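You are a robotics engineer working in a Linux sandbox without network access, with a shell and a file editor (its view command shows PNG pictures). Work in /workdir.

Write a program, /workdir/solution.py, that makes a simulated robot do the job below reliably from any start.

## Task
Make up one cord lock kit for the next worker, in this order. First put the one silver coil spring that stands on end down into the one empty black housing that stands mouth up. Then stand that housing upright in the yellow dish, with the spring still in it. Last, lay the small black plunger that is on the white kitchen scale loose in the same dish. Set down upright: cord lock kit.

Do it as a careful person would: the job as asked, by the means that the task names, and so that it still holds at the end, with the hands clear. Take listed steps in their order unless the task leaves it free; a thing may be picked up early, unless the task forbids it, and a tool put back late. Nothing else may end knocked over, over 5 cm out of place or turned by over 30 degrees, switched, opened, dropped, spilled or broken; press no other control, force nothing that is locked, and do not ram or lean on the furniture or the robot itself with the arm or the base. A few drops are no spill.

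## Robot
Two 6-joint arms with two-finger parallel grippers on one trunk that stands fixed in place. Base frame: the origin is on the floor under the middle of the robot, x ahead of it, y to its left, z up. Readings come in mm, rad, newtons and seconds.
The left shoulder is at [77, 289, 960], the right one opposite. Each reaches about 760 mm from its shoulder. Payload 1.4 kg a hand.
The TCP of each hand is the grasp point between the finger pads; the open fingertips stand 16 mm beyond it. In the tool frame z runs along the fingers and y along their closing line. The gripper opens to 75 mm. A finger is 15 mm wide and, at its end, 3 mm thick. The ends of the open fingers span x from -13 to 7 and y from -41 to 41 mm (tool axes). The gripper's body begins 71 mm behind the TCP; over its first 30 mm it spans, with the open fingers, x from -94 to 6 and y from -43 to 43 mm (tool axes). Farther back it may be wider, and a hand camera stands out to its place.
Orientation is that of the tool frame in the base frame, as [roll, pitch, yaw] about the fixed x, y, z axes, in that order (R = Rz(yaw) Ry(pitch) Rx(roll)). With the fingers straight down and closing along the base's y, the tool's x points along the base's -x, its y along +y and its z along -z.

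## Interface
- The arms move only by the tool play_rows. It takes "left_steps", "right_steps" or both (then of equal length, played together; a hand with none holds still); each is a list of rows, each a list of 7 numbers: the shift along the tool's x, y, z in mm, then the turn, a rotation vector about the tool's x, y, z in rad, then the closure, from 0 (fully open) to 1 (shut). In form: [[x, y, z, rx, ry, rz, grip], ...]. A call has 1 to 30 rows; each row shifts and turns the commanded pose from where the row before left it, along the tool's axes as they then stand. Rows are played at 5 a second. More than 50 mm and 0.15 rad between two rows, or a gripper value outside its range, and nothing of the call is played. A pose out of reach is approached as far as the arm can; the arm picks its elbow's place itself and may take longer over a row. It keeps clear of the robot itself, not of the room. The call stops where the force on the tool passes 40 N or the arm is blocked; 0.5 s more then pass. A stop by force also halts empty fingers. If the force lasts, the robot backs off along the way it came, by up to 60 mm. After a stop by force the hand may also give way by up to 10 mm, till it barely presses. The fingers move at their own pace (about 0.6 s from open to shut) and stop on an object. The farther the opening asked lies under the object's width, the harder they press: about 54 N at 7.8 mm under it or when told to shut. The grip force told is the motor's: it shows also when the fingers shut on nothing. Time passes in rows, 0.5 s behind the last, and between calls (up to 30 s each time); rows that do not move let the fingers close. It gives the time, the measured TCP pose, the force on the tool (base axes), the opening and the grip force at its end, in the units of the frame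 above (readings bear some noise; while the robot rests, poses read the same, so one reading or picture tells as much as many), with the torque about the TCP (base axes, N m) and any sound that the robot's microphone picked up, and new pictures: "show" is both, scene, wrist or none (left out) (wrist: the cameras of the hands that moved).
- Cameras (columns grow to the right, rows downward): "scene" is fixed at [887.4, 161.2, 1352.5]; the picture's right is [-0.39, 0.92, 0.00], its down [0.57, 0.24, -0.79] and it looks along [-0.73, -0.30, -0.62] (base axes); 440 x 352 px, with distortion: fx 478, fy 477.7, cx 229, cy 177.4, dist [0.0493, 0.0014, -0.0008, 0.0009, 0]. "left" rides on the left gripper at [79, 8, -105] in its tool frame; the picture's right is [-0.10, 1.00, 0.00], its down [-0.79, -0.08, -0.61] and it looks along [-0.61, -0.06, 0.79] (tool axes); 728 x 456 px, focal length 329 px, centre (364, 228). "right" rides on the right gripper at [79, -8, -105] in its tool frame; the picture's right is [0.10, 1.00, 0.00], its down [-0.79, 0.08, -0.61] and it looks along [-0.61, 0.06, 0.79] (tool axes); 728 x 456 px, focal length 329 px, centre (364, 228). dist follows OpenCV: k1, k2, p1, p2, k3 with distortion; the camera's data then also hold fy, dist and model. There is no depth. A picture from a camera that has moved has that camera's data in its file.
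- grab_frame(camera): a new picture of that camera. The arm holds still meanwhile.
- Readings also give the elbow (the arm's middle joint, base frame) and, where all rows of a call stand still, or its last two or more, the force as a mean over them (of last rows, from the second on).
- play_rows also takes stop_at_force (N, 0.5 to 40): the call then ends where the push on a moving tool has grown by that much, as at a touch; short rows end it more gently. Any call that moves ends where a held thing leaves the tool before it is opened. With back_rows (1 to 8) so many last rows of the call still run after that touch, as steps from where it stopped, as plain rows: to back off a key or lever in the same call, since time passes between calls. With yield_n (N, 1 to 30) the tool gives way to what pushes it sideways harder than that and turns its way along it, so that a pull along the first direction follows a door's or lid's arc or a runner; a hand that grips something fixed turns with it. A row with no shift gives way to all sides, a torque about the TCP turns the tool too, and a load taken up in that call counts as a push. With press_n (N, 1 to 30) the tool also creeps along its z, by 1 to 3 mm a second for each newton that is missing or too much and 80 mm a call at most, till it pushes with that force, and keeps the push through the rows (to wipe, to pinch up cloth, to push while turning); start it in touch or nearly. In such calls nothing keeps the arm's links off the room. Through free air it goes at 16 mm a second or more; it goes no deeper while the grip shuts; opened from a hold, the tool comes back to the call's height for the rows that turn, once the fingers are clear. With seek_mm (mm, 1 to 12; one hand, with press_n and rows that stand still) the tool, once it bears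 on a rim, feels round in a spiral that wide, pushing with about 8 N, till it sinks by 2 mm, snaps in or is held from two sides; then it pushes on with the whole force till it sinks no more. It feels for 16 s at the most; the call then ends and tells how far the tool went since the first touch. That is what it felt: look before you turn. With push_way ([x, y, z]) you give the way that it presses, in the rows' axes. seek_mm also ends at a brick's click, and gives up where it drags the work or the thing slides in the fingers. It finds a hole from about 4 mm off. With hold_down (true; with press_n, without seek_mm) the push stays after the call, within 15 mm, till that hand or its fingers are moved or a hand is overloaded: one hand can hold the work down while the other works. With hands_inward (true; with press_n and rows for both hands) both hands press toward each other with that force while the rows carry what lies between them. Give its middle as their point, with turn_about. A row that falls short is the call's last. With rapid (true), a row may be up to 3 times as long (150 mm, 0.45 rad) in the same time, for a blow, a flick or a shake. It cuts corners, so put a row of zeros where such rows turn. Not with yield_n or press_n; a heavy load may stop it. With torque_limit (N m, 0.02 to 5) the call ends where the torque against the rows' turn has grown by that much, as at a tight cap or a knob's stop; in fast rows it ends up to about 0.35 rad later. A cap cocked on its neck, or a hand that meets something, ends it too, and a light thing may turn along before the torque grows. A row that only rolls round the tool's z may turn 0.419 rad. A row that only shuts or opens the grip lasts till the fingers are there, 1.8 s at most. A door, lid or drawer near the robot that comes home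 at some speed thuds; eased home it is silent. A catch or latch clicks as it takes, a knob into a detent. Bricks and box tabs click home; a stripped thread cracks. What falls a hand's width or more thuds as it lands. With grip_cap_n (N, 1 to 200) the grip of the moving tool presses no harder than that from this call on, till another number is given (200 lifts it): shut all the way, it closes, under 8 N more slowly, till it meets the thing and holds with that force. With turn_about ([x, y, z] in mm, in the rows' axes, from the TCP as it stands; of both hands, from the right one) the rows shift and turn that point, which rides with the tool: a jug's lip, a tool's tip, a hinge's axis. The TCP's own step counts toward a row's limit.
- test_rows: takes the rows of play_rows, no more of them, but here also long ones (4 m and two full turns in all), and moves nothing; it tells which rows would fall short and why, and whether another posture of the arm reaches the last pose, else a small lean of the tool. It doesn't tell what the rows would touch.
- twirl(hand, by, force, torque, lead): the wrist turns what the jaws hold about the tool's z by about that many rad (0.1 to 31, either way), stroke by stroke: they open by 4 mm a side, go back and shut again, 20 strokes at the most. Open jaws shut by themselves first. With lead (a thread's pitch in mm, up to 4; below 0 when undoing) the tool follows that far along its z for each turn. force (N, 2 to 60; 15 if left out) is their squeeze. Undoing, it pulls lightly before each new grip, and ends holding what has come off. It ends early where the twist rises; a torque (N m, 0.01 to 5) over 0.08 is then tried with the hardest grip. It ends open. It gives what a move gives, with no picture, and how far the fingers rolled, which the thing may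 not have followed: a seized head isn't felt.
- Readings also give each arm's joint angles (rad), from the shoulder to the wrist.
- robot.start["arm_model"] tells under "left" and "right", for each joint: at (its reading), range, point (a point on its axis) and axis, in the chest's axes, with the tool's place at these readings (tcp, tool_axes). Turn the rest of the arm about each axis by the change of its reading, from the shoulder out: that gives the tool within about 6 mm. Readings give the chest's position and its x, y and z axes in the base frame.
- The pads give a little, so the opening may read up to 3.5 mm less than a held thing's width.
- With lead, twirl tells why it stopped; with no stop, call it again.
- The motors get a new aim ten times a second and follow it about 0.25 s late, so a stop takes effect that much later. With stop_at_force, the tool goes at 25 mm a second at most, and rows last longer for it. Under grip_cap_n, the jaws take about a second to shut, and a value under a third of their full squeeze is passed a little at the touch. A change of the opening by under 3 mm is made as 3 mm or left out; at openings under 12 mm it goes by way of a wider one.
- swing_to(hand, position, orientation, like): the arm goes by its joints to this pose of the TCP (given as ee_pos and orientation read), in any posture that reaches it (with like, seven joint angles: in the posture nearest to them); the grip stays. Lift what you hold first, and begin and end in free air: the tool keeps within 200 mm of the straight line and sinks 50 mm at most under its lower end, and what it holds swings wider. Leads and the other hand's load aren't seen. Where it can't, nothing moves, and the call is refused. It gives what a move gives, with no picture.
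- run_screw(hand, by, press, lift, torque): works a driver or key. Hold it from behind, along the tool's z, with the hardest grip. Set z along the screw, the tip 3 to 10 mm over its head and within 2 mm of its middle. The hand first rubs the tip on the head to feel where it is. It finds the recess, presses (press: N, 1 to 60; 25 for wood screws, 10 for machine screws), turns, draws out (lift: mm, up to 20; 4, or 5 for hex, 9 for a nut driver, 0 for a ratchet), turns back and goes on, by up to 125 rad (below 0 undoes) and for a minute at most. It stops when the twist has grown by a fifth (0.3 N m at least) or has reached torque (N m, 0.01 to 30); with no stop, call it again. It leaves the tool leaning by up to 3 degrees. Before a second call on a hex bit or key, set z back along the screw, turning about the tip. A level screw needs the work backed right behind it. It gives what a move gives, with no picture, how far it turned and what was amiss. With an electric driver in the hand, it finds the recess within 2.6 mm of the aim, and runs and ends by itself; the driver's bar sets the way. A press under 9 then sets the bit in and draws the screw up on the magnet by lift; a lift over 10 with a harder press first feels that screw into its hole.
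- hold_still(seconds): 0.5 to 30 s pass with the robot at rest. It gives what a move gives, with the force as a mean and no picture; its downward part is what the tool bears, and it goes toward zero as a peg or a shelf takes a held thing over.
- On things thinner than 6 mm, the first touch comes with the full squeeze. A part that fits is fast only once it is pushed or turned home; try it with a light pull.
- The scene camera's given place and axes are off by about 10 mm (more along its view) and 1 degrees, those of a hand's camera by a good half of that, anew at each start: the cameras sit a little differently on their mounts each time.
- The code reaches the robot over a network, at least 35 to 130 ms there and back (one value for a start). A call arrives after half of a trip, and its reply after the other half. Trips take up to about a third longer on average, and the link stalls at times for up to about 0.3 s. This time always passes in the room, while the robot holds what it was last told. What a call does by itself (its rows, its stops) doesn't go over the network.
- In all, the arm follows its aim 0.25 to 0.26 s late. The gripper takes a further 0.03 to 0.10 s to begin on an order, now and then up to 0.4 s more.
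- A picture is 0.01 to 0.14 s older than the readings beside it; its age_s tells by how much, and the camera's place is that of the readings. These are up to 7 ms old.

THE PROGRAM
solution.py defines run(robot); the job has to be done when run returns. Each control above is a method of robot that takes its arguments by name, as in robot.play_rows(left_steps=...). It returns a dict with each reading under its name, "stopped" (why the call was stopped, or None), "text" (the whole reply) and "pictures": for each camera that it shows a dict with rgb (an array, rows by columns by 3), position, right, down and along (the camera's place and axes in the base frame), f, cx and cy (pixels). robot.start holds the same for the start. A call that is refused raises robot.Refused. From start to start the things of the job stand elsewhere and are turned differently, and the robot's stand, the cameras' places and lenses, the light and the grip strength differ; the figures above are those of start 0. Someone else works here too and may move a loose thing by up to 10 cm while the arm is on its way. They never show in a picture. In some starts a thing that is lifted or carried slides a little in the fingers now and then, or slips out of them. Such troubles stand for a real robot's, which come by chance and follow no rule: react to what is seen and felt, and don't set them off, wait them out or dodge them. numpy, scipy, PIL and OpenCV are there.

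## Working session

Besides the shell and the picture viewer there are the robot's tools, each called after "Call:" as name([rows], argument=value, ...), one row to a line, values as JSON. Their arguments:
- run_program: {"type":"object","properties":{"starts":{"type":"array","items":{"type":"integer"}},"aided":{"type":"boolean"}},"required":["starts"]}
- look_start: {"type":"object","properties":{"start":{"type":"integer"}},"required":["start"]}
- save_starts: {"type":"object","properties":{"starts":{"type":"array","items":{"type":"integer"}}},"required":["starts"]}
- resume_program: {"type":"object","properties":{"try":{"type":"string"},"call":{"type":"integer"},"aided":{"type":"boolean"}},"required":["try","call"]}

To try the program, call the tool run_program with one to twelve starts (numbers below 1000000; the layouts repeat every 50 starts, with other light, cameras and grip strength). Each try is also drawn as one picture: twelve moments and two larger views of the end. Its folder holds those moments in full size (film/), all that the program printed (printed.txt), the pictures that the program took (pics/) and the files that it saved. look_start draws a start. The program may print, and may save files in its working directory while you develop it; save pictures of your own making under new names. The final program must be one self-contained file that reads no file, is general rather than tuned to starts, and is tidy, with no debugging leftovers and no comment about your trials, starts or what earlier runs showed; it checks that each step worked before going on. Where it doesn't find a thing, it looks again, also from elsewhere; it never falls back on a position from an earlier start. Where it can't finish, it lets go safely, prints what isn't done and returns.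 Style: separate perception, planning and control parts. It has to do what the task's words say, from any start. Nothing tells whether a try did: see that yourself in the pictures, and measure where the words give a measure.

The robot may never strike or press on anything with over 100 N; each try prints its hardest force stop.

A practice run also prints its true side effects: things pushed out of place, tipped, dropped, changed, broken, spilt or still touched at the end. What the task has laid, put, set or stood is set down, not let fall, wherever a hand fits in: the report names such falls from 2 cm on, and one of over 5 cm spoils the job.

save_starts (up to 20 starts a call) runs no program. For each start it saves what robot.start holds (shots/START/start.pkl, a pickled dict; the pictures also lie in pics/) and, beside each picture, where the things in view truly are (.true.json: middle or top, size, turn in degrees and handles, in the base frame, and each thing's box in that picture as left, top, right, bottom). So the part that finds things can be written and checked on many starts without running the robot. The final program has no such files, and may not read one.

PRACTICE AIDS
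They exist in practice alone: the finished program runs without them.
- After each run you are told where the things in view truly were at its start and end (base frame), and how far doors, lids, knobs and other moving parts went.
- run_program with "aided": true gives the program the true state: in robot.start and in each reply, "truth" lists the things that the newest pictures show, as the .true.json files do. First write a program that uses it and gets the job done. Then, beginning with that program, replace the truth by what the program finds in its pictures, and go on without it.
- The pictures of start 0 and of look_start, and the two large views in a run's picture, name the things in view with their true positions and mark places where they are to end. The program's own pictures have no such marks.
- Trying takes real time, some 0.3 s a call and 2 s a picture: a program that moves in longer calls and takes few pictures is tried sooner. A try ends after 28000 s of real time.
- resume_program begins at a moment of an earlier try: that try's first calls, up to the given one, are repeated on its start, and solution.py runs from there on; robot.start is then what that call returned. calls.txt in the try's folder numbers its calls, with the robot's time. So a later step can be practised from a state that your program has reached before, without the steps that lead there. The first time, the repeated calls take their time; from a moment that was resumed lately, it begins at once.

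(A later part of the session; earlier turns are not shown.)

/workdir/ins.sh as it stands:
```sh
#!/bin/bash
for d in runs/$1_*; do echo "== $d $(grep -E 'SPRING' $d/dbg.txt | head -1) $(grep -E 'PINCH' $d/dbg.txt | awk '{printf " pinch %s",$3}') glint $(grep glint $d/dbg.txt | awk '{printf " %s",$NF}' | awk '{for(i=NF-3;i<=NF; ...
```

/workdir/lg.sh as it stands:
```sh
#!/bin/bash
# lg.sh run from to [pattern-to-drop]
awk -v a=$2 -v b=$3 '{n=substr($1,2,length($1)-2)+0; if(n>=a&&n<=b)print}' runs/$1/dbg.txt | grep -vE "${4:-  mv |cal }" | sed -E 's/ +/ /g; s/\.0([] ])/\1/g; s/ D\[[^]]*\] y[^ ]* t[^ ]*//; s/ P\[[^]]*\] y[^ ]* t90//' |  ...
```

Call:
run_program(starts=[101,108,114,119,122,127,212,225])

```text
start 101: the program ran to its end; ended at 459 s after 225 calls; force stops 0; side effects: none; picture: runs/039_start101/film.png
truly, at the start (base frame, mm): coil spring middle [468.0, -225.0, 758.0], turned -161.0 degrees; housing pocket top [393.0, -80.0, 752.0], turned -117.0 degrees; cord lock housing with spring middle [393.0, -80.0, 762.0], turned -117.0 degrees; yellow dish top [533.0, -80.0, 757.0], turned 167.0 degrees; cord lock plunger middle [481.0, 70.0, 771.0], turned 90.0 degrees; kitchen scale middle [515.0, 100.0, 759.0], turned 90.0 degrees; yellow parts dish middle [533.0, -80.0, 769.0], turned 167.0 degrees; kitchen scale tare button middle [601.0, 155.0, 769.0], slid to -0.0 (shut 0.0, open 2.0); bottle cap middle [715.0, 250.0, 940.0], turned 90.0 degrees; green drinking bottle middle [715.0, 250.0, 849.0], turned 90.0 degrees
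truly, at the end (base frame, mm): housing pocket top [532.0, -97.0, 759.0], turned -155.0 degrees; cord lock housing with spring middle [532.0, -97.0, 769.0], turned -155.0 degrees; yellow dish top [533.0, -80.0, 757.0], turned 167.0 degrees; cord lock plunger middle [519.0, -68.0, 760.0], turned 95.0 degrees; kitchen scale middle [515.0, 100.0, 759.0], turned 90.0 degrees
truly, parts that move: kitchen scale tare button slides from 0 (shut) to 2 (open) mm: -0 at the start, -0 to -0 on the way, -0 at the end

start 108: the program ran to its end; ended at 489 s after 228 calls; force stops 0; side effects: none; picture: runs/039_start108/film.png
truly, at the start (base frame, mm): coil spring middle [344.0, -158.0, 758.0], turned -25.0 degrees; housing pocket top [456.0, -158.0, 752.0], turned -114.0 degrees; cord lock housing with spring middle [456.0, -158.0, 762.0], turned -114.0 degrees; yellow dish top [681.0, -128.0, 757.0], turned 164.0 degrees; cord lock plunger middle [416.0, 11.0, 771.0], turned 90.0 degrees; kitchen scale middle [450.0, 41.0, 759.0], turned 90.0 degrees; kitchen scale tare button middle [536.0, 96.0, 769.0], slid to -0.0 (shut 0.0, open 2.0); hand brush middle [750.0, -249.0, 789.0], turned 180.0 degrees; bottle cap middle [650.0, 191.0, 940.0], turned 90.0 degrees; yellow parts dish middle [681.0, -128.0, 769.0], turned 164.0 degrees; green drinking bottle middle [650.0, 191.0, 849.0], turned 90.0 degrees
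truly, at the end (base frame, mm): coil spring middle [676.0, -147.0, 768.0], turned -32.0 degrees; housing pocket top [675.0, -147.0, 759.0], turned -165.0 degrees; cord lock housing with spring middle [675.0, -147.0, 769.0], turned -165.0 degrees; yellow dish top [681.0, -128.0, 757.0], turned 164.0 degrees; cord lock plunger middle [666.0, -116.0, 760.0], turned 105.0 degrees; bottle cap middle [650.0, 191.0, 940.0], turned 90.0 degrees; green drinking bottle middle [650.0, 191.0, 849.0], turned 90.0 degrees; kitchen scale tare button middle [536.0, 96.0, 769.0], slid to -0.0 (shut 0.0, open 2.0); kitchen scale middle [450.0, 41.0, 759.0], turned 90.0 degrees
truly, parts that move: kitchen scale tare button slides from 0 (shut) to 2 (open) mm: -0 at the start, -0 to -0 on the way, -0 at the end

start 114: the program ran to its end; ended at 573 s after 267 calls; force stops 0; side effects: none; picture: runs/039_start114/film.png
truly, at the start (base frame, mm): coil spring middle [458.0, -169.0, 758.0], turned -61.0 degrees; housing pocket top [446.0, -63.0, 752.0], turned 61.0 degrees; cord lock housing with spring middle [446.0, -63.0, 762.0], turned 61.0 degrees; yellow dish top [718.0, -25.0, 757.0], turned -168.0 degrees; cord lock plunger middle [561.0, 120.0, 771.0], turned 90.0 degrees; kitchen scale middle [595.0, 150.0, 759.0], turned 90.0 degrees; kitchen scale tare button middle [681.0, 205.0, 769.0], slid to -0.0 (shut 0.0, open 2.0); yellow parts dish middle [718.0, -25.0, 769.0], turned -168.0 degrees
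truly, at the end (base frame, mm): housing pocket top [680.0, -60.0, 759.0], turned 23.0 degrees; cord lock housing with spring middle [680.0, -60.0, 769.0], turned 23.0 degrees; yellow dish top [685.0, -42.0, 757.0], turned -171.0 degrees; cord lock plunger middle [682.0, -26.0, 760.0], turned 82.0 degrees
truly, parts that move: kitchen scale tare button slides from 0 (shut) to 2 (open) mm: -0 at the start, -0 to -0 on the way, -0 at the end; cord lock button slides from 0 (shut) to 4 (open) mm: -0 at the start, -0 to -0 on the way, -0 at the end

start 119: the program ran to its end; ended at 528 s after 249 calls; force stops 0; side effects: none; picture: runs/039_start119/film.png
truly, at the start (base frame, mm): coil spring middle [402.0, -263.0, 758.0], turned 117.0 degrees; housing pocket top [429.0, -17.0, 752.0], turned 169.0 degrees; cord lock housing with spring middle [429.0, -17.0, 762.0], turned 169.0 degrees; yellow dish top [652.0, -78.0, 757.0], turned -152.0 degrees; cord lock plunger middle [490.0, 70.0, 771.0], turned 90.0 degrees; kitchen scale middle [524.0, 100.0, 759.0], turned 90.0 degrees; kitchen scale tare button middle [610.0, 155.0, 769.0], slid to -0.0 (shut 0.0, open 2.0); yellow parts dish middle [652.0, -78.0, 769.0], turned -152.0 degrees; hand brush middle [824.0, -190.0, 789.0], turned 180.0 degrees; green drinking bottle middle [724.0, 250.0, 849.0], turned 90.0 degrees
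truly, at the end (base frame, mm): housing pocket top [651.0, -97.0, 759.0], turned -160.0 degrees; cord lock housing with spring middle [651.0, -97.0, 769.0], turned -160.0 degrees; yellow dish top [652.0, -78.0, 757.0], turned -152.0 degrees; cord lock plunger middle [626.0, -77.0, 760.0], turned 108.0 degrees; kitchen scale middle [524.0, 100.0, 759.0], turned 90.0 degrees
truly, parts that move: kitchen scale tare button slides from 0 (shut) to 2 (open) mm: -0 at the start, -0 to -0 on the way, -0 at the end

start 122: the program ran to its end; ended at 582 s after 273 calls; force stops 0; side effects: none; picture: runs/039_start122/film.png
truly, at the start (base frame, mm): coil spring middle [511.0, -130.0, 758.0], turned 90.0 degrees; housing pocket top [425.0, -85.0, 752.0], turned 152.0 degrees; cord lock housing with spring middle [425.0, -85.0, 762.0], turned 152.0 degrees; yellow dish top [669.0, -76.0, 757.0], turned -22.0 degrees; cord lock plunger middle [547.0, 70.0, 771.0], turned 90.0 degrees; kitchen scale middle [581.0, 100.0, 759.0], turned 90.0 degrees; kitchen scale tare button middle [667.0, 155.0, 769.0], slid to -0.0 (shut 0.0, open 2.0); yellow parts dish middle [669.0, -76.0, 769.0], turned -22.0 degrees
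truly, at the end (base frame, mm): housing pocket top [663.0, -95.0, 759.0], turned -160.0 degrees; cord lock housing with spring middle [663.0, -95.0, 769.0], turned -160.0 degrees; yellow dish top [669.0, -76.0, 757.0], turned -22.0 degrees; cord lock plunger middle [666.0, -63.0, 760.0], turned 92.0 degrees
truly, parts that move: kitchen scale tare button slides from 0 (shut) to 2 (open) mm: -0 at the start, -0 to -0 on the way, -0 at the end

start 127: the program ran to its end; ended at 679 s after 311 calls; force stops 0; side effects: none; picture: runs/039_start127/film.png
truly, at the start (base frame, mm): coil spring middle [441.0, -146.0, 758.0], turned 164.0 degrees; housing pocket top [471.0, -29.0, 752.0], turned -103.0 degrees; cord lock housing with spring middle [471.0, -29.0, 762.0], turned -103.0 degrees; yellow dish top [689.0, -172.0, 757.0], turned 172.0 degrees; cord lock plunger middle [590.0, 70.0, 771.0], turned 90.0 degrees; yellow parts dish middle [689.0, -172.0, 769.0], turned 172.0 degrees; kitchen scale middle [624.0, 100.0, 759.0], turned 90.0 degrees
truly, at the end (base frame, mm): housing pocket top [686.0, -190.0, 759.0], turned -170.0 degrees; cord lock housing with spring middle [686.0, -190.0, 769.0], turned -170.0 degrees; yellow dish top [689.0, -172.0, 757.0], turned 172.0 degrees; cord lock plunger middle [687.0, -157.0, 760.0], turned 80.0 degrees
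truly, parts that move: kitchen scale tare button slides from 0 (shut) to 2 (open) mm: -0 at the start, -0 to -0 on the way, -0 at the end
222 the grip did not get the plunger right
257 the grip did not get the plunger right

start 212: the program ran to its end; ended at 440 s after 205 calls; force stops 0; side effects: none; picture: runs/039_start212/film.png
truly, at the start (base frame, mm): coil spring middle [417.0, -170.0, 758.0], turned 151.0 degrees; housing pocket top [412.0, -116.0, 752.0], turned -42.0 degrees; cord lock housing with spring middle [412.0, -116.0, 762.0], turned -42.0 degrees; yellow dish top [549.0, -117.0, 757.0], turned -77.0 degrees; cord lock plunger middle [366.0, 30.0, 771.0], turned 90.0 degrees; kitchen scale middle [400.0, 60.0, 759.0], turned 90.0 degrees; yellow parts dish middle [549.0, -117.0, 769.0], turned -77.0 degrees; kitchen scale tare button middle [486.0, 115.0, 769.0], slid to -0.0 (shut 0.0, open 2.0); hand brush middle [700.0, -230.0, 789.0], turned 180.0 degrees; bottle cap middle [600.0, 210.0, 940.0], turned 90.0 degrees; green drinking bottle middle [600.0, 210.0, 849.0], turned 90.0 degrees
truly, at the end (base frame, mm): coil spring middle [550.0, -133.0, 768.0], turned 154.0 degrees; housing pocket top [548.0, -133.0, 759.0], turned 21.0 degrees; cord lock housing with spring middle [548.0, -133.0, 769.0], turned 21.0 degrees; yellow dish top [549.0, -117.0, 757.0], turned -77.0 degrees; cord lock plunger middle [525.0, -113.0, 760.0], turned 109.0 degrees; bottle cap middle [600.0, 210.0, 940.0], turned 90.0 degrees; green drinking bottle middle [600.0, 210.0, 849.0], turned 90.0 degrees; kitchen scale tare button middle [486.0, 115.0, 769.0], slid to -0.0 (shut 0.0, open 2.0); kitchen scale middle [400.0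, 60.0, 759.0], turned 90.0 degrees; cord lock housing middle [615.0, 527.0, 756.0], turned 79.0 degrees; cord lock plunger middle [606.0, 555.0, 753.0], turned 119.0 degrees; cord lock plunger middle [630.0, 509.0, 753.0], turned 169.0 degrees; cord lock housing middle [640.0, 490.0, 756.0], turned 119.0 degrees; cord lock plunger middle [624.0, 551.0, 759.0], turned -11.0 degrees; yellow parts dish middle [549.0, -117.0, 769.0], turned -77.0 degrees; cord lock plunger middle [624.0, 551.0, 753.0], turned -74.0 degrees
truly, parts that move: kitchen scale tare button slides from 0 (shut) to 2 (open) mm: -0 at the start, -0 to -0 on the way, -0 at the end

start 225: the program ran to its end; ended at 444 s after 210 calls; force stops 0; side effects: none; picture: runs/039_start225/film.png
truly, at the start (base frame, mm): coil spring middle [348.0, -3.0, 758.0], turned -17.0 degrees; housing pocket top [404.0, -121.0, 752.0], turned -4.0 degrees; cord lock housing with spring middle [404.0, -121.0, 762.0], turned -4.0 degrees; yellow dish top [520.0, -62.0, 757.0], turned -10.0 degrees; cord lock plunger middle [366.0, 76.0, 771.0], turned 90.0 degrees; kitchen scale middle [400.0, 106.0, 759.0], turned 90.0 degrees; kitchen scale tare button middle [486.0, 161.0, 769.0], slid to -0.0 (shut 0.0, open 2.0); yellow parts dish middle [520.0, -62.0, 769.0], turned -10.0 degrees; bottle cap middle [600.0, 256.0, 940.0], turned 90.0 degrees; green drinking bottle middle [600.0, 256.0, 849.0], turned 90.0 degrees; hand brush middle [700.0, -184.0, 789.0], turned -180.0 degrees
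truly, at the end (base frame, mm): coil spring middle [520.0, -79.0, 768.0], turned -16.0 degrees; housing pocket top [521.0, -78.0, 759.0], turned 28.0 degrees; cord lock housing with spring middle [521.0, -78.0, 769.0], turned 28.0 degrees; yellow dish top [520.0, -62.0, 757.0], turned -10.0 degrees; cord lock plunger middle [502.0, -57.0, 760.0], turned 119.0 degrees; bottle cap middle [600.0, 256.0, 940.0], turned 90.0 degrees; kitchen scale tare button middle [486.0, 161.0, 769.0], slid to -0.0 (shut 0.0, open 2.0); green drinking bottle middle [600.0, 256.0, 849.0], turned 90.0 degrees; kitchen scale middle [400.0, 106.0, 759.0], turned 90.0 degrees
truly, parts that move: kitchen scale tare button slides from 0 (shut) to 2 (open) mm: -0 at the start, -0 to -0 on the way, -0 at the end
```

```bash
cd /workdir; ./ins.sh 039; ./lg.sh 039_start127 195 311 mv | cut -c1-200
```

```text
== runs/039_start101 [59] SPRING right [0.0 0.6]  pinch 0.00 glint  1.22 3.95 2.37 1.70
[101] aim [ 0.2 -0.2 5.8] :: 4.50F:0.0/4.1
== runs/039_start108 [70] SPRING right [0.0 0.0]  pinch 0.00 glint  0.83 2.20 1.31 1.48
[104] aim [-0.8 0.1 5.3] :: 4.50F:0.2/2.4 5.80F:0.8/2.6
[117] aim [-0.2 0.0 5.9] :: 4.50F:0.6/3.0 5.80F:0.6/5.1 5.80T:-1.4/7.5 5.80T:-0.3/7.0
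== runs/039_start114 [58] SPRING right [0.0 0.4]  pinch 0.00 glint  0.74 0.79 0.89 1.26
[102] aim [ 0.8 -0.0 7.9] :: 4.50F:1.3/2.8 5.80F:-0.4/8.8 5.80T:-0.1/7.3
== runs/039_start119 [99] SPRING right [0.0 0.3]  pinch 0.00 glint  2.41 3.95 2.84 1.86
[137] aim [-0.4 0.0 6.5] :: 4.50F:0.3/3.6
== runs/039_start122 [61] SPRING right [0.0 0.6]  pinch 0.00 glint  1.39 2.59 2.77 2.67
[107] aim [-0.4 -0.1 5.2] :: 4.50F:1.6/2.4
[118] aim [-1.0 -0.1 4.2] :: 4.50F:-0.4/0.6
[131] aim [-0.2 0.4 6.4] :: 4.50F:1.2/0.6
[144] aim [-0.0 -0.3 5.7] :: 4.50F:0.2/3.6
== runs/039_start127 [90] SPRING right [0.0 0.3]  pinch 0.00 glint  3.19 0.75 2.72 0.72
[124] aim [0.4 0.1 6.8] :: 4.50F:0.5/1.9 5.80F:0.2/3.7
== runs/039_start212 [64] SPRING right [ 0.0 -0.3]  pinch 0.00 glint  2.41 3.07 3.37 3.07
[100] aim [0.3 0.1 5.4] :: 4.50F:-0.1/3.1 5.80T:1.0/5.9 5.80T:-1.3/5.8 5.80T:-1.0/5.8 5.80T:0.4/4.2
== runs/039_start225 [62] SPRING right [ 0.0 -0.8]  pinch 0.00 glint  1.50 2.71 1.59 2.21
[98] aim [-0.9 -0.1 4.8] :: 4.50F:-0.4/3.8
[196] see housing [0.4 2.3 0] 12 0.72 glint 1.29
[199] see plunger [-34.2 -31.4 0] -179 0.52
[201] see plunger [-1.2 -1.2 0] -178 0.47
[203] see plunger [-0.6 2.5 -0] -178 0.49
[203] PLUNGER right 48.00 23.00
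[206] see plunger [ 1 0 -0] -176 0.40
[208] see plunger [ 1.7 -1.9 -0] -177 0.43
[210] see plunger [ 2.3 0.3 -0] -179 0.27
[213] see plunger [ 2 -0.4 -0] 1 0.25
[216] see plunger [ 1.6 0.8 -0] 1 0.32
[218] see plunger [ 0 0.2 -0] 2 0.27
[218] take plunger miss [-0.6 -0 0.6]
[220] see plunger [-0.9 -0.5 -0] 1 0.32
[220] take plunger miss [-1.1 -1.3 -0.7]
[221] gripped plunger 0.00 25.60 [ 8 -0 15.8]
[222] TROUBLE the grip did not get the plunger right
[226] see housing [ 0.1 -0.3 0] 14 0.75 glint 2.54
[228] see housing [-0.9 -3 0] 14 0.69 glint 2.19
[231] see plunger [-3 1.8 -0] 171 0.52
[233] see plunger [-0.2 -0 -0] 170 0.46
[235] see plunger [-0.4 2.6 -0] 171 0.47
[235] PLUNGER right 45.00 31.00
[238] see plunger [ 0.1 -0.4 -0] 172 0.44
[240] see plunger [ 1 -2.9 -0] 172 0.39
[242] see plunger [-2 0.1 -0] 173 0.29
[245] see plunger [ 0.8 -0.4 -0] 173 0.27
[247] see plunger [ 0.3 0.7 -0] 173 0.23
[249] see plunger [-1.7 -3.4 -0] 177 0.33
[249] take plunger miss [-0.1 -0.4 -2.5]
[251] see plunger [ 0.8 2.6 -0] 174 0.22
[251] take plunger miss [0.3 1.2 1.5]
[253] see plunger [-1.4 -0.7 -0] 175 0.29
[253] take plunger miss [0.8 0.5 0.3]
[255] see plunger [-0.3 -0.2 -0] 174 0.27
[255] take plunger miss [-0.6 0.2 -0.3]
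[256] gripped plunger 0.00 0.10 [ 6.9 0 16.5]
[257] TROUBLE the grip did not get the plunger right
[261] see housing [-0.6 -0 0] 10 0.75 glint 3.19
[263] see housing [-0.2 -1.2 0] 9 0.77 glint 0.75
[266] see plunger [10.3 10.2 -0] -123 0.51
[268] see plunger [-0.7 0.4 -0] -124 0.39
[270] see plunger [ 0.4 2.5 -0] -124 0.43
[270] PLUNGER right 48.00 23.00
[273] see plunger [ 0.5 0.4 -0] -124 0.45
[275] see plunger [ 0.5 -3.3 -0] -122 0.47
[277] see plunger [-1.6 0.5 -0] -122 0.29
[280] see plunger [ 1.7 -1.4 -0] -123 0.27
[282] see plunger [-1.1 0.1 -0] -123 0.30
[284] see plunger [ 0.5 1 -0] -122 0.25
[284] take plunger miss [-0.1 -0.4 -1.8]
[286] see plunger [ 1.1 -1 -0] -123 0.28
[286] take plunger miss [ 1.6 -1.5 1.1]
[288] see plunger [-2.3 -2.4 -0] 58 0.34
[288] take plunger miss [ 0.2 1.2 -2.3]
[290] see plunger [-0.3 -0.5 -0] -122 0.28
[290] take plunger miss [-0.6 1 -1.8]
[293] see plunger [-1.3 0.6 -0] 58 0.31
[293] take plunger miss [-3.4 -1.7 -0.2]
[294] gripped plunger 9.20 23.90 [ 9.2 0 13.8]
[298] see dish [ 0.5 1.2 -1.9] 0 0
[301] set [-0.2 -0.1 -0.2]
[301] set [-0.2 -0.1 -0.2]
[308] see housing [ 1.2 -0.5 0] 10 0.74 glint 2.72
[310] see housing [-2 -0.9 0] 13 0.76 glint 0.72
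```

View /workdir/runs/039_start127/film.png

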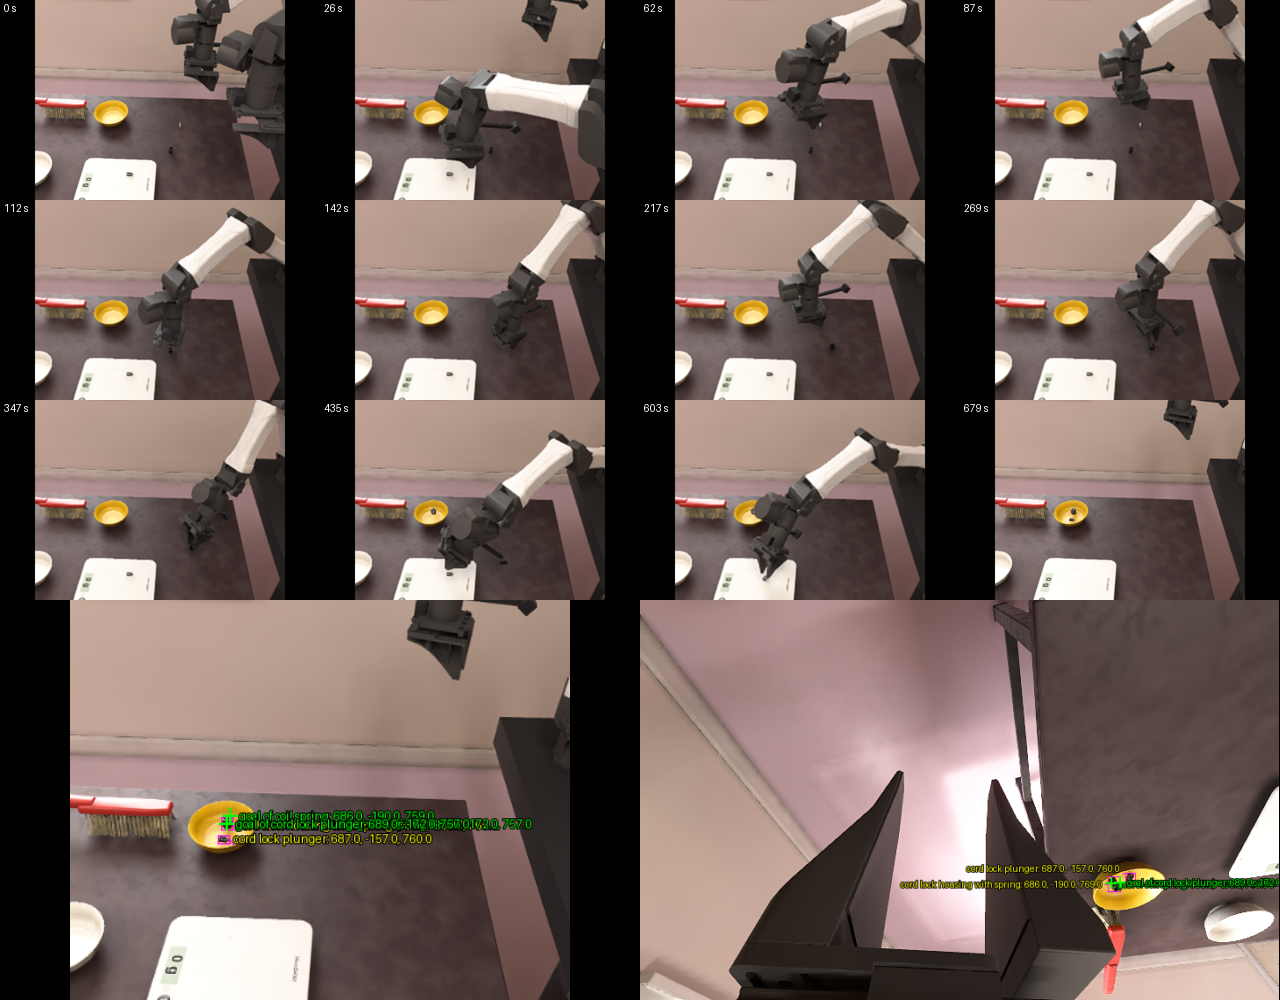

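```bash
cd /workdir && cat vw.py | head -40; python vw.py runs/039_start127 218 220 222 253 255 257 290 293 295 w=200 k=2 n=3
```

```text
# usage: vw.py run calls... : crops around the fingertips
import sys
from replay import *
run=sys.argv[1]; calls=[int(a) for a in sys.argv[2:] if a.isdigit()]
opt=dict(a.split('=') for a in sys.argv[2:] if '=' in a)
w=int(opt.get('w',50));k=int(opt.get('k',3));n=int(opt.get('n',4));gam=float(opt.get('g',.6))
ims=[]
for i,h,r in views(run):
    if i in calls or (i+1 in calls and 0):
        p=r['pictures'][h]; rgb=p['rgb']
        cx,cy=int(opt.get('x',364)),int(opt.get('y',205))
        a=cv2.copyMakeBorder(rgb,400,400,400,400,0)[cy-w+400:cy+w+400,cx-w+400:cx+w+400]
        im=cv2.resize((255*(a[:,:,::-1]/255.)**gam).astype(np.uint8),None,fx=k,fy=k,interpolation=cv2.INTER_CUBIC)
        cv2.putText(im,str(i),(2,14),0,.5,(0,255,255),1); ims.append(im)
while len(ims)%n: ims.append(0*ims[0])
cv2.imwrite('m.png',np.vstack([np.hstack(ims[i:i+n]) for i in range(0,len(ims),n)]))
```

View /workdir/m.png

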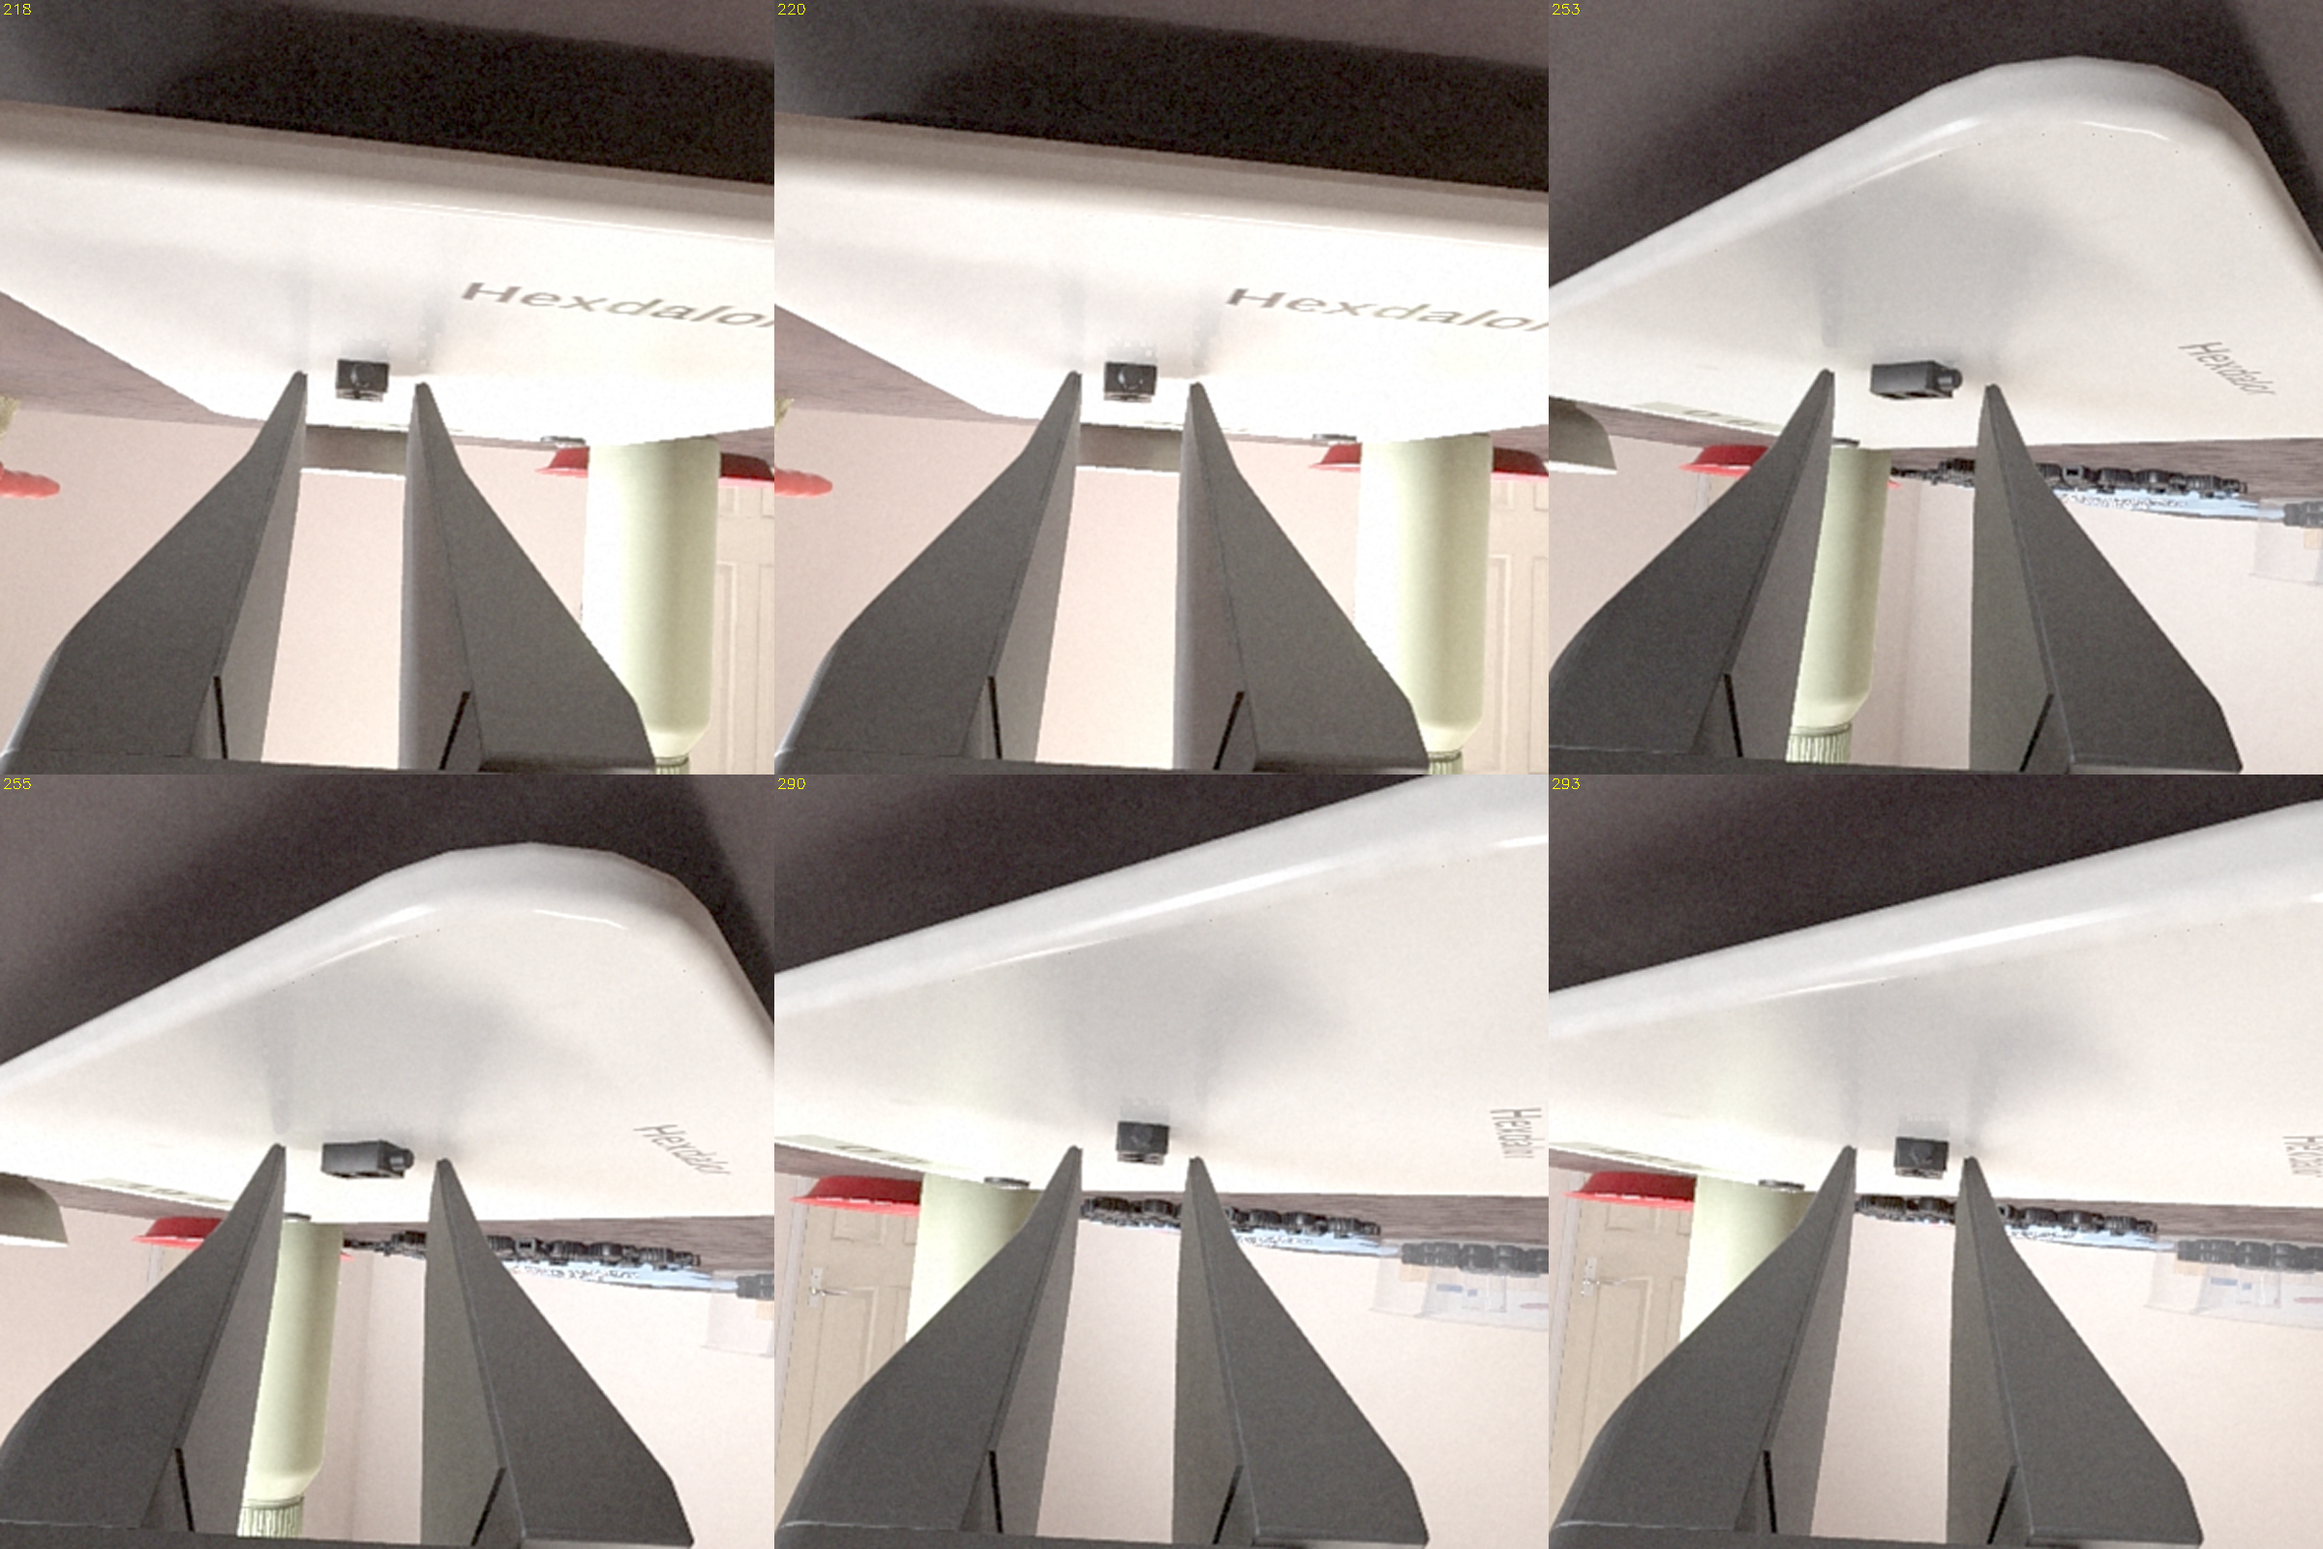

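```bash
cd /workdir && for d in runs/029_* runs/030_* runs/034_* runs/036_* runs/039_*; do echo "$d $(grep -E 'PLUNGER|gripped plunger|take plunger' $d/dbg.txt | awk '/PLUNGER/{printf " | %s %s %s",$3,$4,$5} /take plunger/{m=$0; n++} /gripped/{sub(/.*miss/,"",m); printf " n=%d miss%s -> %s",n,m,$4; n=0}')"; done; for d in runs/034_* runs/036_* runs/039_*; do echo "$d $(grep -E '\] (feel|felt)' $d/dbg.txt | tr -s ' ' | cut -d' ' -f2-7 | tr '\n' ';')"; done
```

```text
runs/029_start116  | left 12.00 23.00 n=2 miss [-0.3 -0.5 -0.7] -> 9.10
runs/029_start120  | right 27.00 23.00 n=2 miss [-0.7 -2.2 -1.4] -> 9.40
runs/029_start121  | right 0.00 23.00 n=2 miss [-1.1  0.3 -0.8] -> 9.30
runs/029_start124  | right 24.00 23.00 n=2 miss [-0.1 -0.6 -1.3] -> 8.60
runs/029_start126  | right 3.00 23.00 n=2 miss [-0.8 -0.7 -1.7] -> 9.30
runs/029_start128  | right 42.00 23.00 n=2 miss [ 0.3 -0.9 -0.8] -> 9.00
runs/029_start129 
runs/029_start130  | left 0.00 23.00 n=2 miss [-0.9 -0.4 -0.5] -> 9.10
runs/030_start100  | right 18.00 23.00 n=2 miss [-0.5  0.4 -0.8] -> 9.20
runs/030_start102  | left 0.00 23.00 n=2 miss [-0.7 -0.0 -1.1] -> 9.20
runs/030_start103  | right 0.00 23.00 n=4 miss [-0.4 -0.9 -1.5] -> 9.70
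runs/030_start104  | left 0.00 23.00 n=2 miss [-0.8  0.2 -0.7] -> 9.40
runs/030_start131  | left 0.00 23.00 n=3 miss [-1.7  0.1 -1.6] -> 9.30
runs/030_start132  | right 24.00 23.00 n=2 miss [-1.8 -1.1 -1.1] -> 9.20
runs/030_start133 
runs/030_start134 
runs/034_start105  | left 0.00 23.00 n=2 miss [-2.8 -0.1 -0.9] -> 9.20
runs/034_start106  | right 21.00 23.00 n=2 miss [-0.8 -1.2 -1.1] -> 9.20
runs/034_start107  | left 0.00 23.00 n=2 miss [-0.4 -0.2 -0.7] -> 9.10
runs/034_start109  | right 45.00 23.00 | right 48.00 23.00 n=4 miss [-0.4 -0.2 -0.6] -> 8.60
runs/034_start110  | right 39.00 23.00 n=2 miss [ 0.3 -0.4 -1.0] -> 9.10
runs/034_start111  | left 0.00 23.00 n=3 miss [ 0.0  0.0 -2.9] -> 9.40
runs/034_start133  | right 21.00 23.00 n=2 miss [ 0.7  1.1 -2.0] -> 9.70
runs/034_start134  | right 0.00 23.00 n=4 miss [-0.6  0.5 -1.0] -> 9.50
runs/036_start111  | left 0.00 23.00 n=2 miss [-0.2  0.4 -2.4] -> 9.70
runs/036_start112  | right 0.00 23.00 n=3 miss [-0.1 -0.7 -1.4] -> 9.40
runs/036_start113  | right 0.00 23.00 n=3 miss [-0.1 -1.7 -2.7] -> 9.20
runs/036_start115  | right 21.00 23.00 n=2 miss [-1.3  0.1 -3.0] -> 9.00
runs/036_start117  | left 0.00 23.00 n=2 miss [-2.4  0.1 -0.7] -> 9.20
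runs/036_start118  | right 21.00 23.00 n=3 miss [-0.2 -1.3 -1.3] -> 9.20
runs/036_start123  | left 0.00 23.00 n=6 miss [-1.6 -0.0 -2.0] -> 9.70
runs/036_start125  | right 3.00 23.00 n=4 miss [-0.6 -0.3 -0.9] -> 9.30
runs/039_start101  | right 27.00 23.00 n=3 miss [-1.2 -0.7 -1.6] -> 9.20
runs/039_start108  | right 3.00 23.00 n=2 miss [-1.3 -0.7 -0.4] -> 9.30
runs/039_start114  | right 42.00 31.00 n=4 miss [-1.1 -1.0 -3.7] -> 16.60
runs/039_start119  | right 30.00 23.00 n=3 miss [-1.3 -0.6 -1.5] -> 9.20
runs/039_start122  | right 39.00 23.00 n=3 miss [-0.6 -0.8 -0.7] -> 9.20
runs/039_start127  | right 48.00 23.00 n=2 miss [-1.1 -1.3 -0.7] -> 0.00 | right 45.00 31.00 n=4 miss [-0.6  0.2 -0.3] -> 0.00 | right 48.00 23.00 n=5 miss [-3.4 -1.7 -0.2] -> 9.20
runs/039_start212  | right 0.00 23.00 n=2 miss [-0.2 -0.4 -1.4] -> 9.30
runs/039_start225  | right 3.00 23.00 n=4 miss [-0.8 -0.1 -0.6] -> 9.10
runs/034_start105 feel housing 0.04 [-1.1 -0.3 4.7];felt 0.70 748.25 [-0.2 -0.6 0.7];feel spring -0.75 [-0.7 0.0 3.7];felt -0.52 748.76 [ 0.5 0.6;
runs/034_start106 feel housing -1.08 [-1.0 -0.3 5.4];felt -0.77 748.31 [ 0.0 0.1;feel spring -0.44 [-4.7 -3.4 3.1];felt -0.95 748.30 [ 0.0 -0.0;
runs/034_start107 feel housing -0.46 [ 0.1 -0.8;felt -0.14 748.33 [-0.4 -0.2 -0.3];feel spring -0.42 [-1.5 -1.6 3.2];felt -0.72 748.49 [-1.8 2.8 0.6];
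runs/034_start109 feel housing -0.64 [-1.9 -2.5 3.1];felt -0.17 747.41 [-0.2 -0.1 -1.0];feel spring 0.99 [-2.0 -2.1 5.3];felt 0.91 746.49 [-0.6 -0.3 1.3];
runs/034_start110 feel housing -0.13 [-0.7 -1.1 3.2];felt 0.70 748.67 [-0.6 -0.8 0.4];feel spring -0.68 [-1.4 0.4 7.4];felt -0.82 748.47 [-0.2 0.1 -0.8];
runs/034_start111 feel housing 1.06 [-1.6 0.8 4.7];felt 1.39 751.42 [-0.8 0.5 1.5];feel spring 1.12 [-0.4 -0.9 4.2];felt 3.05 751.72 [-0.6 0.6 2.0];feel spring 2.28 [0.5 0.0 4.8];felt 2.82 751.67 [0.1 1.8 3.0];
runs/034_start133 feel housing -0.80 [0.6 0.4 5.0];felt -0.76 747.79 [-0.1 -0.0 -0.7];feel spring -0.54 [-1.2 -0.5 3.4];felt -0.87 746.68 [ 0.6 -1.0;
runs/034_start134 feel housing -2.49 [-2.2 -1.8 4.5];felt -2.50 749.00 [ 0.2 0.3;feel spring 0.71 [-2.8 -0.8 5.8];felt -1.83 749.14 [ 0.2 -0.6;
runs/036_start111 feel housing 0.92 [-0.6 0.7 5.7];felt 1.55 750.76 [-0.9 0.5 1.6];feel spring 0.95 [ 2.4 -3.1;felt 3.22 751.13 [-0.7 0.6 2.1];
runs/036_start112 feel housing -0.79 [-1.7 -1.2 4.1];felt -0.63 746.44 [-0.4 0.1 -0.4];feel spring -0.09 [-1.0 0.6 4.2];felt -1.15 746.77 [ 0.2 -0.3;feel spring -0.75 [-1.5 -0.7 3.7];felt -0.69 746.53 [ 0.4 -0.5;
runs/036_start113 feel housing 1.17 [-1.7 -1.2 9.9];felt 1.67 747.27 [-0.3 0.2 2.0];feel spring -0.14 [-1.7 -0.4 7.5];felt 1.21 747.36 [ 0.3 -0.5;
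runs/036_start115 feel housing -0.99 [-2.5 1.8 4.0];felt -0.70 747.76 [-0.3 0.1 -1.0];feel spring 0.67 [-0.7 0.0 5.5];felt 0.16 747.49 [-0.1 1.3 0.9];
runs/036_start117 feel housing -2.70 [-0.5 -0.2 3.1];feel housing -3.08 [-2.2 -1.5 5.4];felt -2.82 748.71 [-0.1 0.4 -2.6];feel spring 0.30 [-3.6 -1.7 4.9];felt -2.99 749.04 [-0.7 0.4 0.9];
runs/036_start118 feel housing -0.51 [-0.3 -0.1 4.3];felt -0.32 748.90 [-0.2 0.0 -0.0];feel spring -0.58 [-1.3 -1.4 4.3];felt -1.10 749.38 [ 0.5 -0.8;
runs/036_start123 feel housing -1.56 [-0.2 -1.2 3.5];felt -0.79 748.00 [-0.3 -0.2 -1.2];feel spring -1.38 [-0.9 -0.2 4.7];felt -2.82 748.05 [ 0.1 -0.1;
runs/036_start125 feel housing -1.55 [-0.9 -0.8 4.4];felt -1.07 750.24 [-0.1 0.0 -1.8];
runs/039_start101 feel housing 0.52 [-3.1 0.0 4.6];felt 0.79 747.88 [-0.6 -0.4 1.1];feel spring -0.21 [-1.5 0.1 3.0];felt -0.31 748.18 [ 0.3 -0.0;
runs/039_start108 feel housing -1.78 [-2.1 -1.5 2.6];felt -1.16 751.09 [ 0.1 0.3;feel spring 0.00 [-0.3 -0.4 6.7];felt -0.71 750.39 [ 0.2 -1.2;
runs/039_start114 feel housing -0.37 [-0.3 -0.2 4.2];felt -0.26 747.20 [-0.7 -0.3 -0.4];feel spring 0.20 [-0.7 0.0 5.1];felt -1.55 746.93 [0.2 0.2 0.2];
runs/039_start119 feel housing 0.08 [ 0.1 -0.1;felt 0.89 747.75 [-0.7 -0.6 0.5];feel spring -1.11 [-0.1 -0.1 3.7];felt -0.74 747.17 [ 0.4 0.3;
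runs/039_start122 feel housing -0.77 [-0.3 -0.3 3.6];felt 0.23 749.96 [-0.9 -0.5 0.5];feel spring -1.37 [-2.2 -0.4 3.4];felt -0.96 752.97 [ 0.0 -0.1;
runs/039_start127 feel housing -0.49 [-1.3 -0.2 3.9];felt -0.20 750.62 [-0.1 -0.2 -0.7];feel spring -1.06 [0.7 0.5 3.6];felt 0.67 749.43 [-0.4 -0.4 -0.4];
runs/039_start212 feel housing -0.96 [ 0.5 -0.1;felt -0.45 747.02 [-0.3 0.1 -0.2];feel spring -0.71 [-1.3 -0.2 3.4];felt -1.33 747.38 [ 0.1 0.6;
runs/039_start225 feel housing -1.15 [-2.6 -0.1 4.3];felt -1.01 749.12 [ 0.1 0.1;
```

```bash
cd /workdir && for d in runs/029_* runs/030_* runs/034_* runs/036_* runs/039_*; do echo "$d $(grep -E 'slide|gripped spring' $d/dbg.txt | awk '/gripped/{printf " |%s ",$4} /slide/{printf " %s",substr($3,1,4)}' | cut -c1-200)"; done
```

```text
runs/029_start116  |5.30  -2.2 -2.4 -2.4
runs/029_start120  |5.40  -3.4 -3.5 -3.5
runs/029_start121  |5.30  -0.0 0.32 0.31
runs/029_start124  |5.30  -0.1 0.03 0.02 0.03 0.53 0.53
runs/029_start126  |5.30  -0.1 -1.5 -2.2
runs/029_start128  |5.50  -4.3 -4.3
runs/029_start129  |5.20  -1.0 -1.9 -1.9
runs/029_start130  |5.30  0.94 0.93
runs/030_start100  |5.50  -1.7 -4.1 -4.1
runs/030_start102  |5.20  -2.0 -1.7
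runs/030_start103  |5.40  0.16 0.17 0.18 -0.8 -0.6 -0.6 -0.3 -0.6
runs/030_start104  |5.50  -0.3 -0.1
runs/030_start131  |5.20  -2.3 -2.9 -2.7 -2.7
runs/030_start132  |5.30  0.33 0.32 0.32 0.43
runs/030_start133 
runs/030_start134  |5.40  0.21 -10. 3.38 3.39
runs/034_start105  |5.50  -4.4 -4.6 -4.6
runs/034_start106  |5.50  -1.3 -3.3 -3.8
runs/034_start107  |5.20  -1.8 -2.0 -2.0 -2.0 -2.0 -2.3
runs/034_start109  |5.60  -2.4 -2.4 -1.8 -1.8 -1.8
runs/034_start110  |5.60  -1.8 -1.9
runs/034_start111  |5.40  -0.8 -5.4 -5.3 -1.2 -0.8 -1.2 -1.2 -1.2 -0.6 -0.6 -5.4 -0.7 -0.6 -0.6 -0.6 -0.8 -0.6 -0.8 -0.8 -1.0 -5.6 |5.80  -0.6 -0.6 -0.6
runs/034_start133  |5.50  -0.3 -0.0 -0.0 -0.0 -0.0 -0.0
runs/034_start134  |5.40  -0.3 -0.3 -0.2
runs/036_start111  |5.80  0.84 1.25 1.25 1.26
runs/036_start112  |5.40  0.63 1.33 1.33 1.33 1.33 1.33 1.33 1.33 1.33 1.33 1.33 1.33 1.33 1.33 1.33 1.33 1.33 1.55 |5.40  -0.6 -2.6 -2.6 -2.6 -1.4 -3.0 -3.3 -3.3
runs/036_start113  |5.30  -2.5 -2.5 -2.4 -2.7
runs/036_start115  |5.20  -1.4 -1.6
runs/036_start117  |5.60  -0.7 -4.8
runs/036_start118  |5.50  -2.0 -2.0 -1.9
runs/036_start123  |5.40  -0.6 -0.6 -0.6 -0.8 -0.6 -0.8
runs/036_start125  |5.20  -0.6 -0.5 -0.7 -0.5 -0.7 -0.6 -0.7 -0.7 -0.7 -0.6 -0.6 -0.7 -0.6 -0.5 -0.5 -0.5 -0.6
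runs/039_start101  |5.30  -0.2 -0.2 -0.2 -0.2
runs/039_start108  |5.40  -2.1 -2.1 -2.3 -2.1 -2.3
runs/039_start114  |5.50  -2.8 -2.7 -2.8 -2.9
runs/039_start119  |5.40  -0.9 -0.9 -0.9
runs/039_start122  |5.30  1.23 1.46 1.46 1.46 1.46 1.46 1.46 1.46 1.23 1.23 1.46 1.46 1.46 1.46 1.46 1.23
runs/039_start127  |5.50  -0.2 1.65
runs/039_start212  |5.30  -9.9 -9.9
runs/039_start225  |5.50  3.62 3.62 3.41 3.41
```

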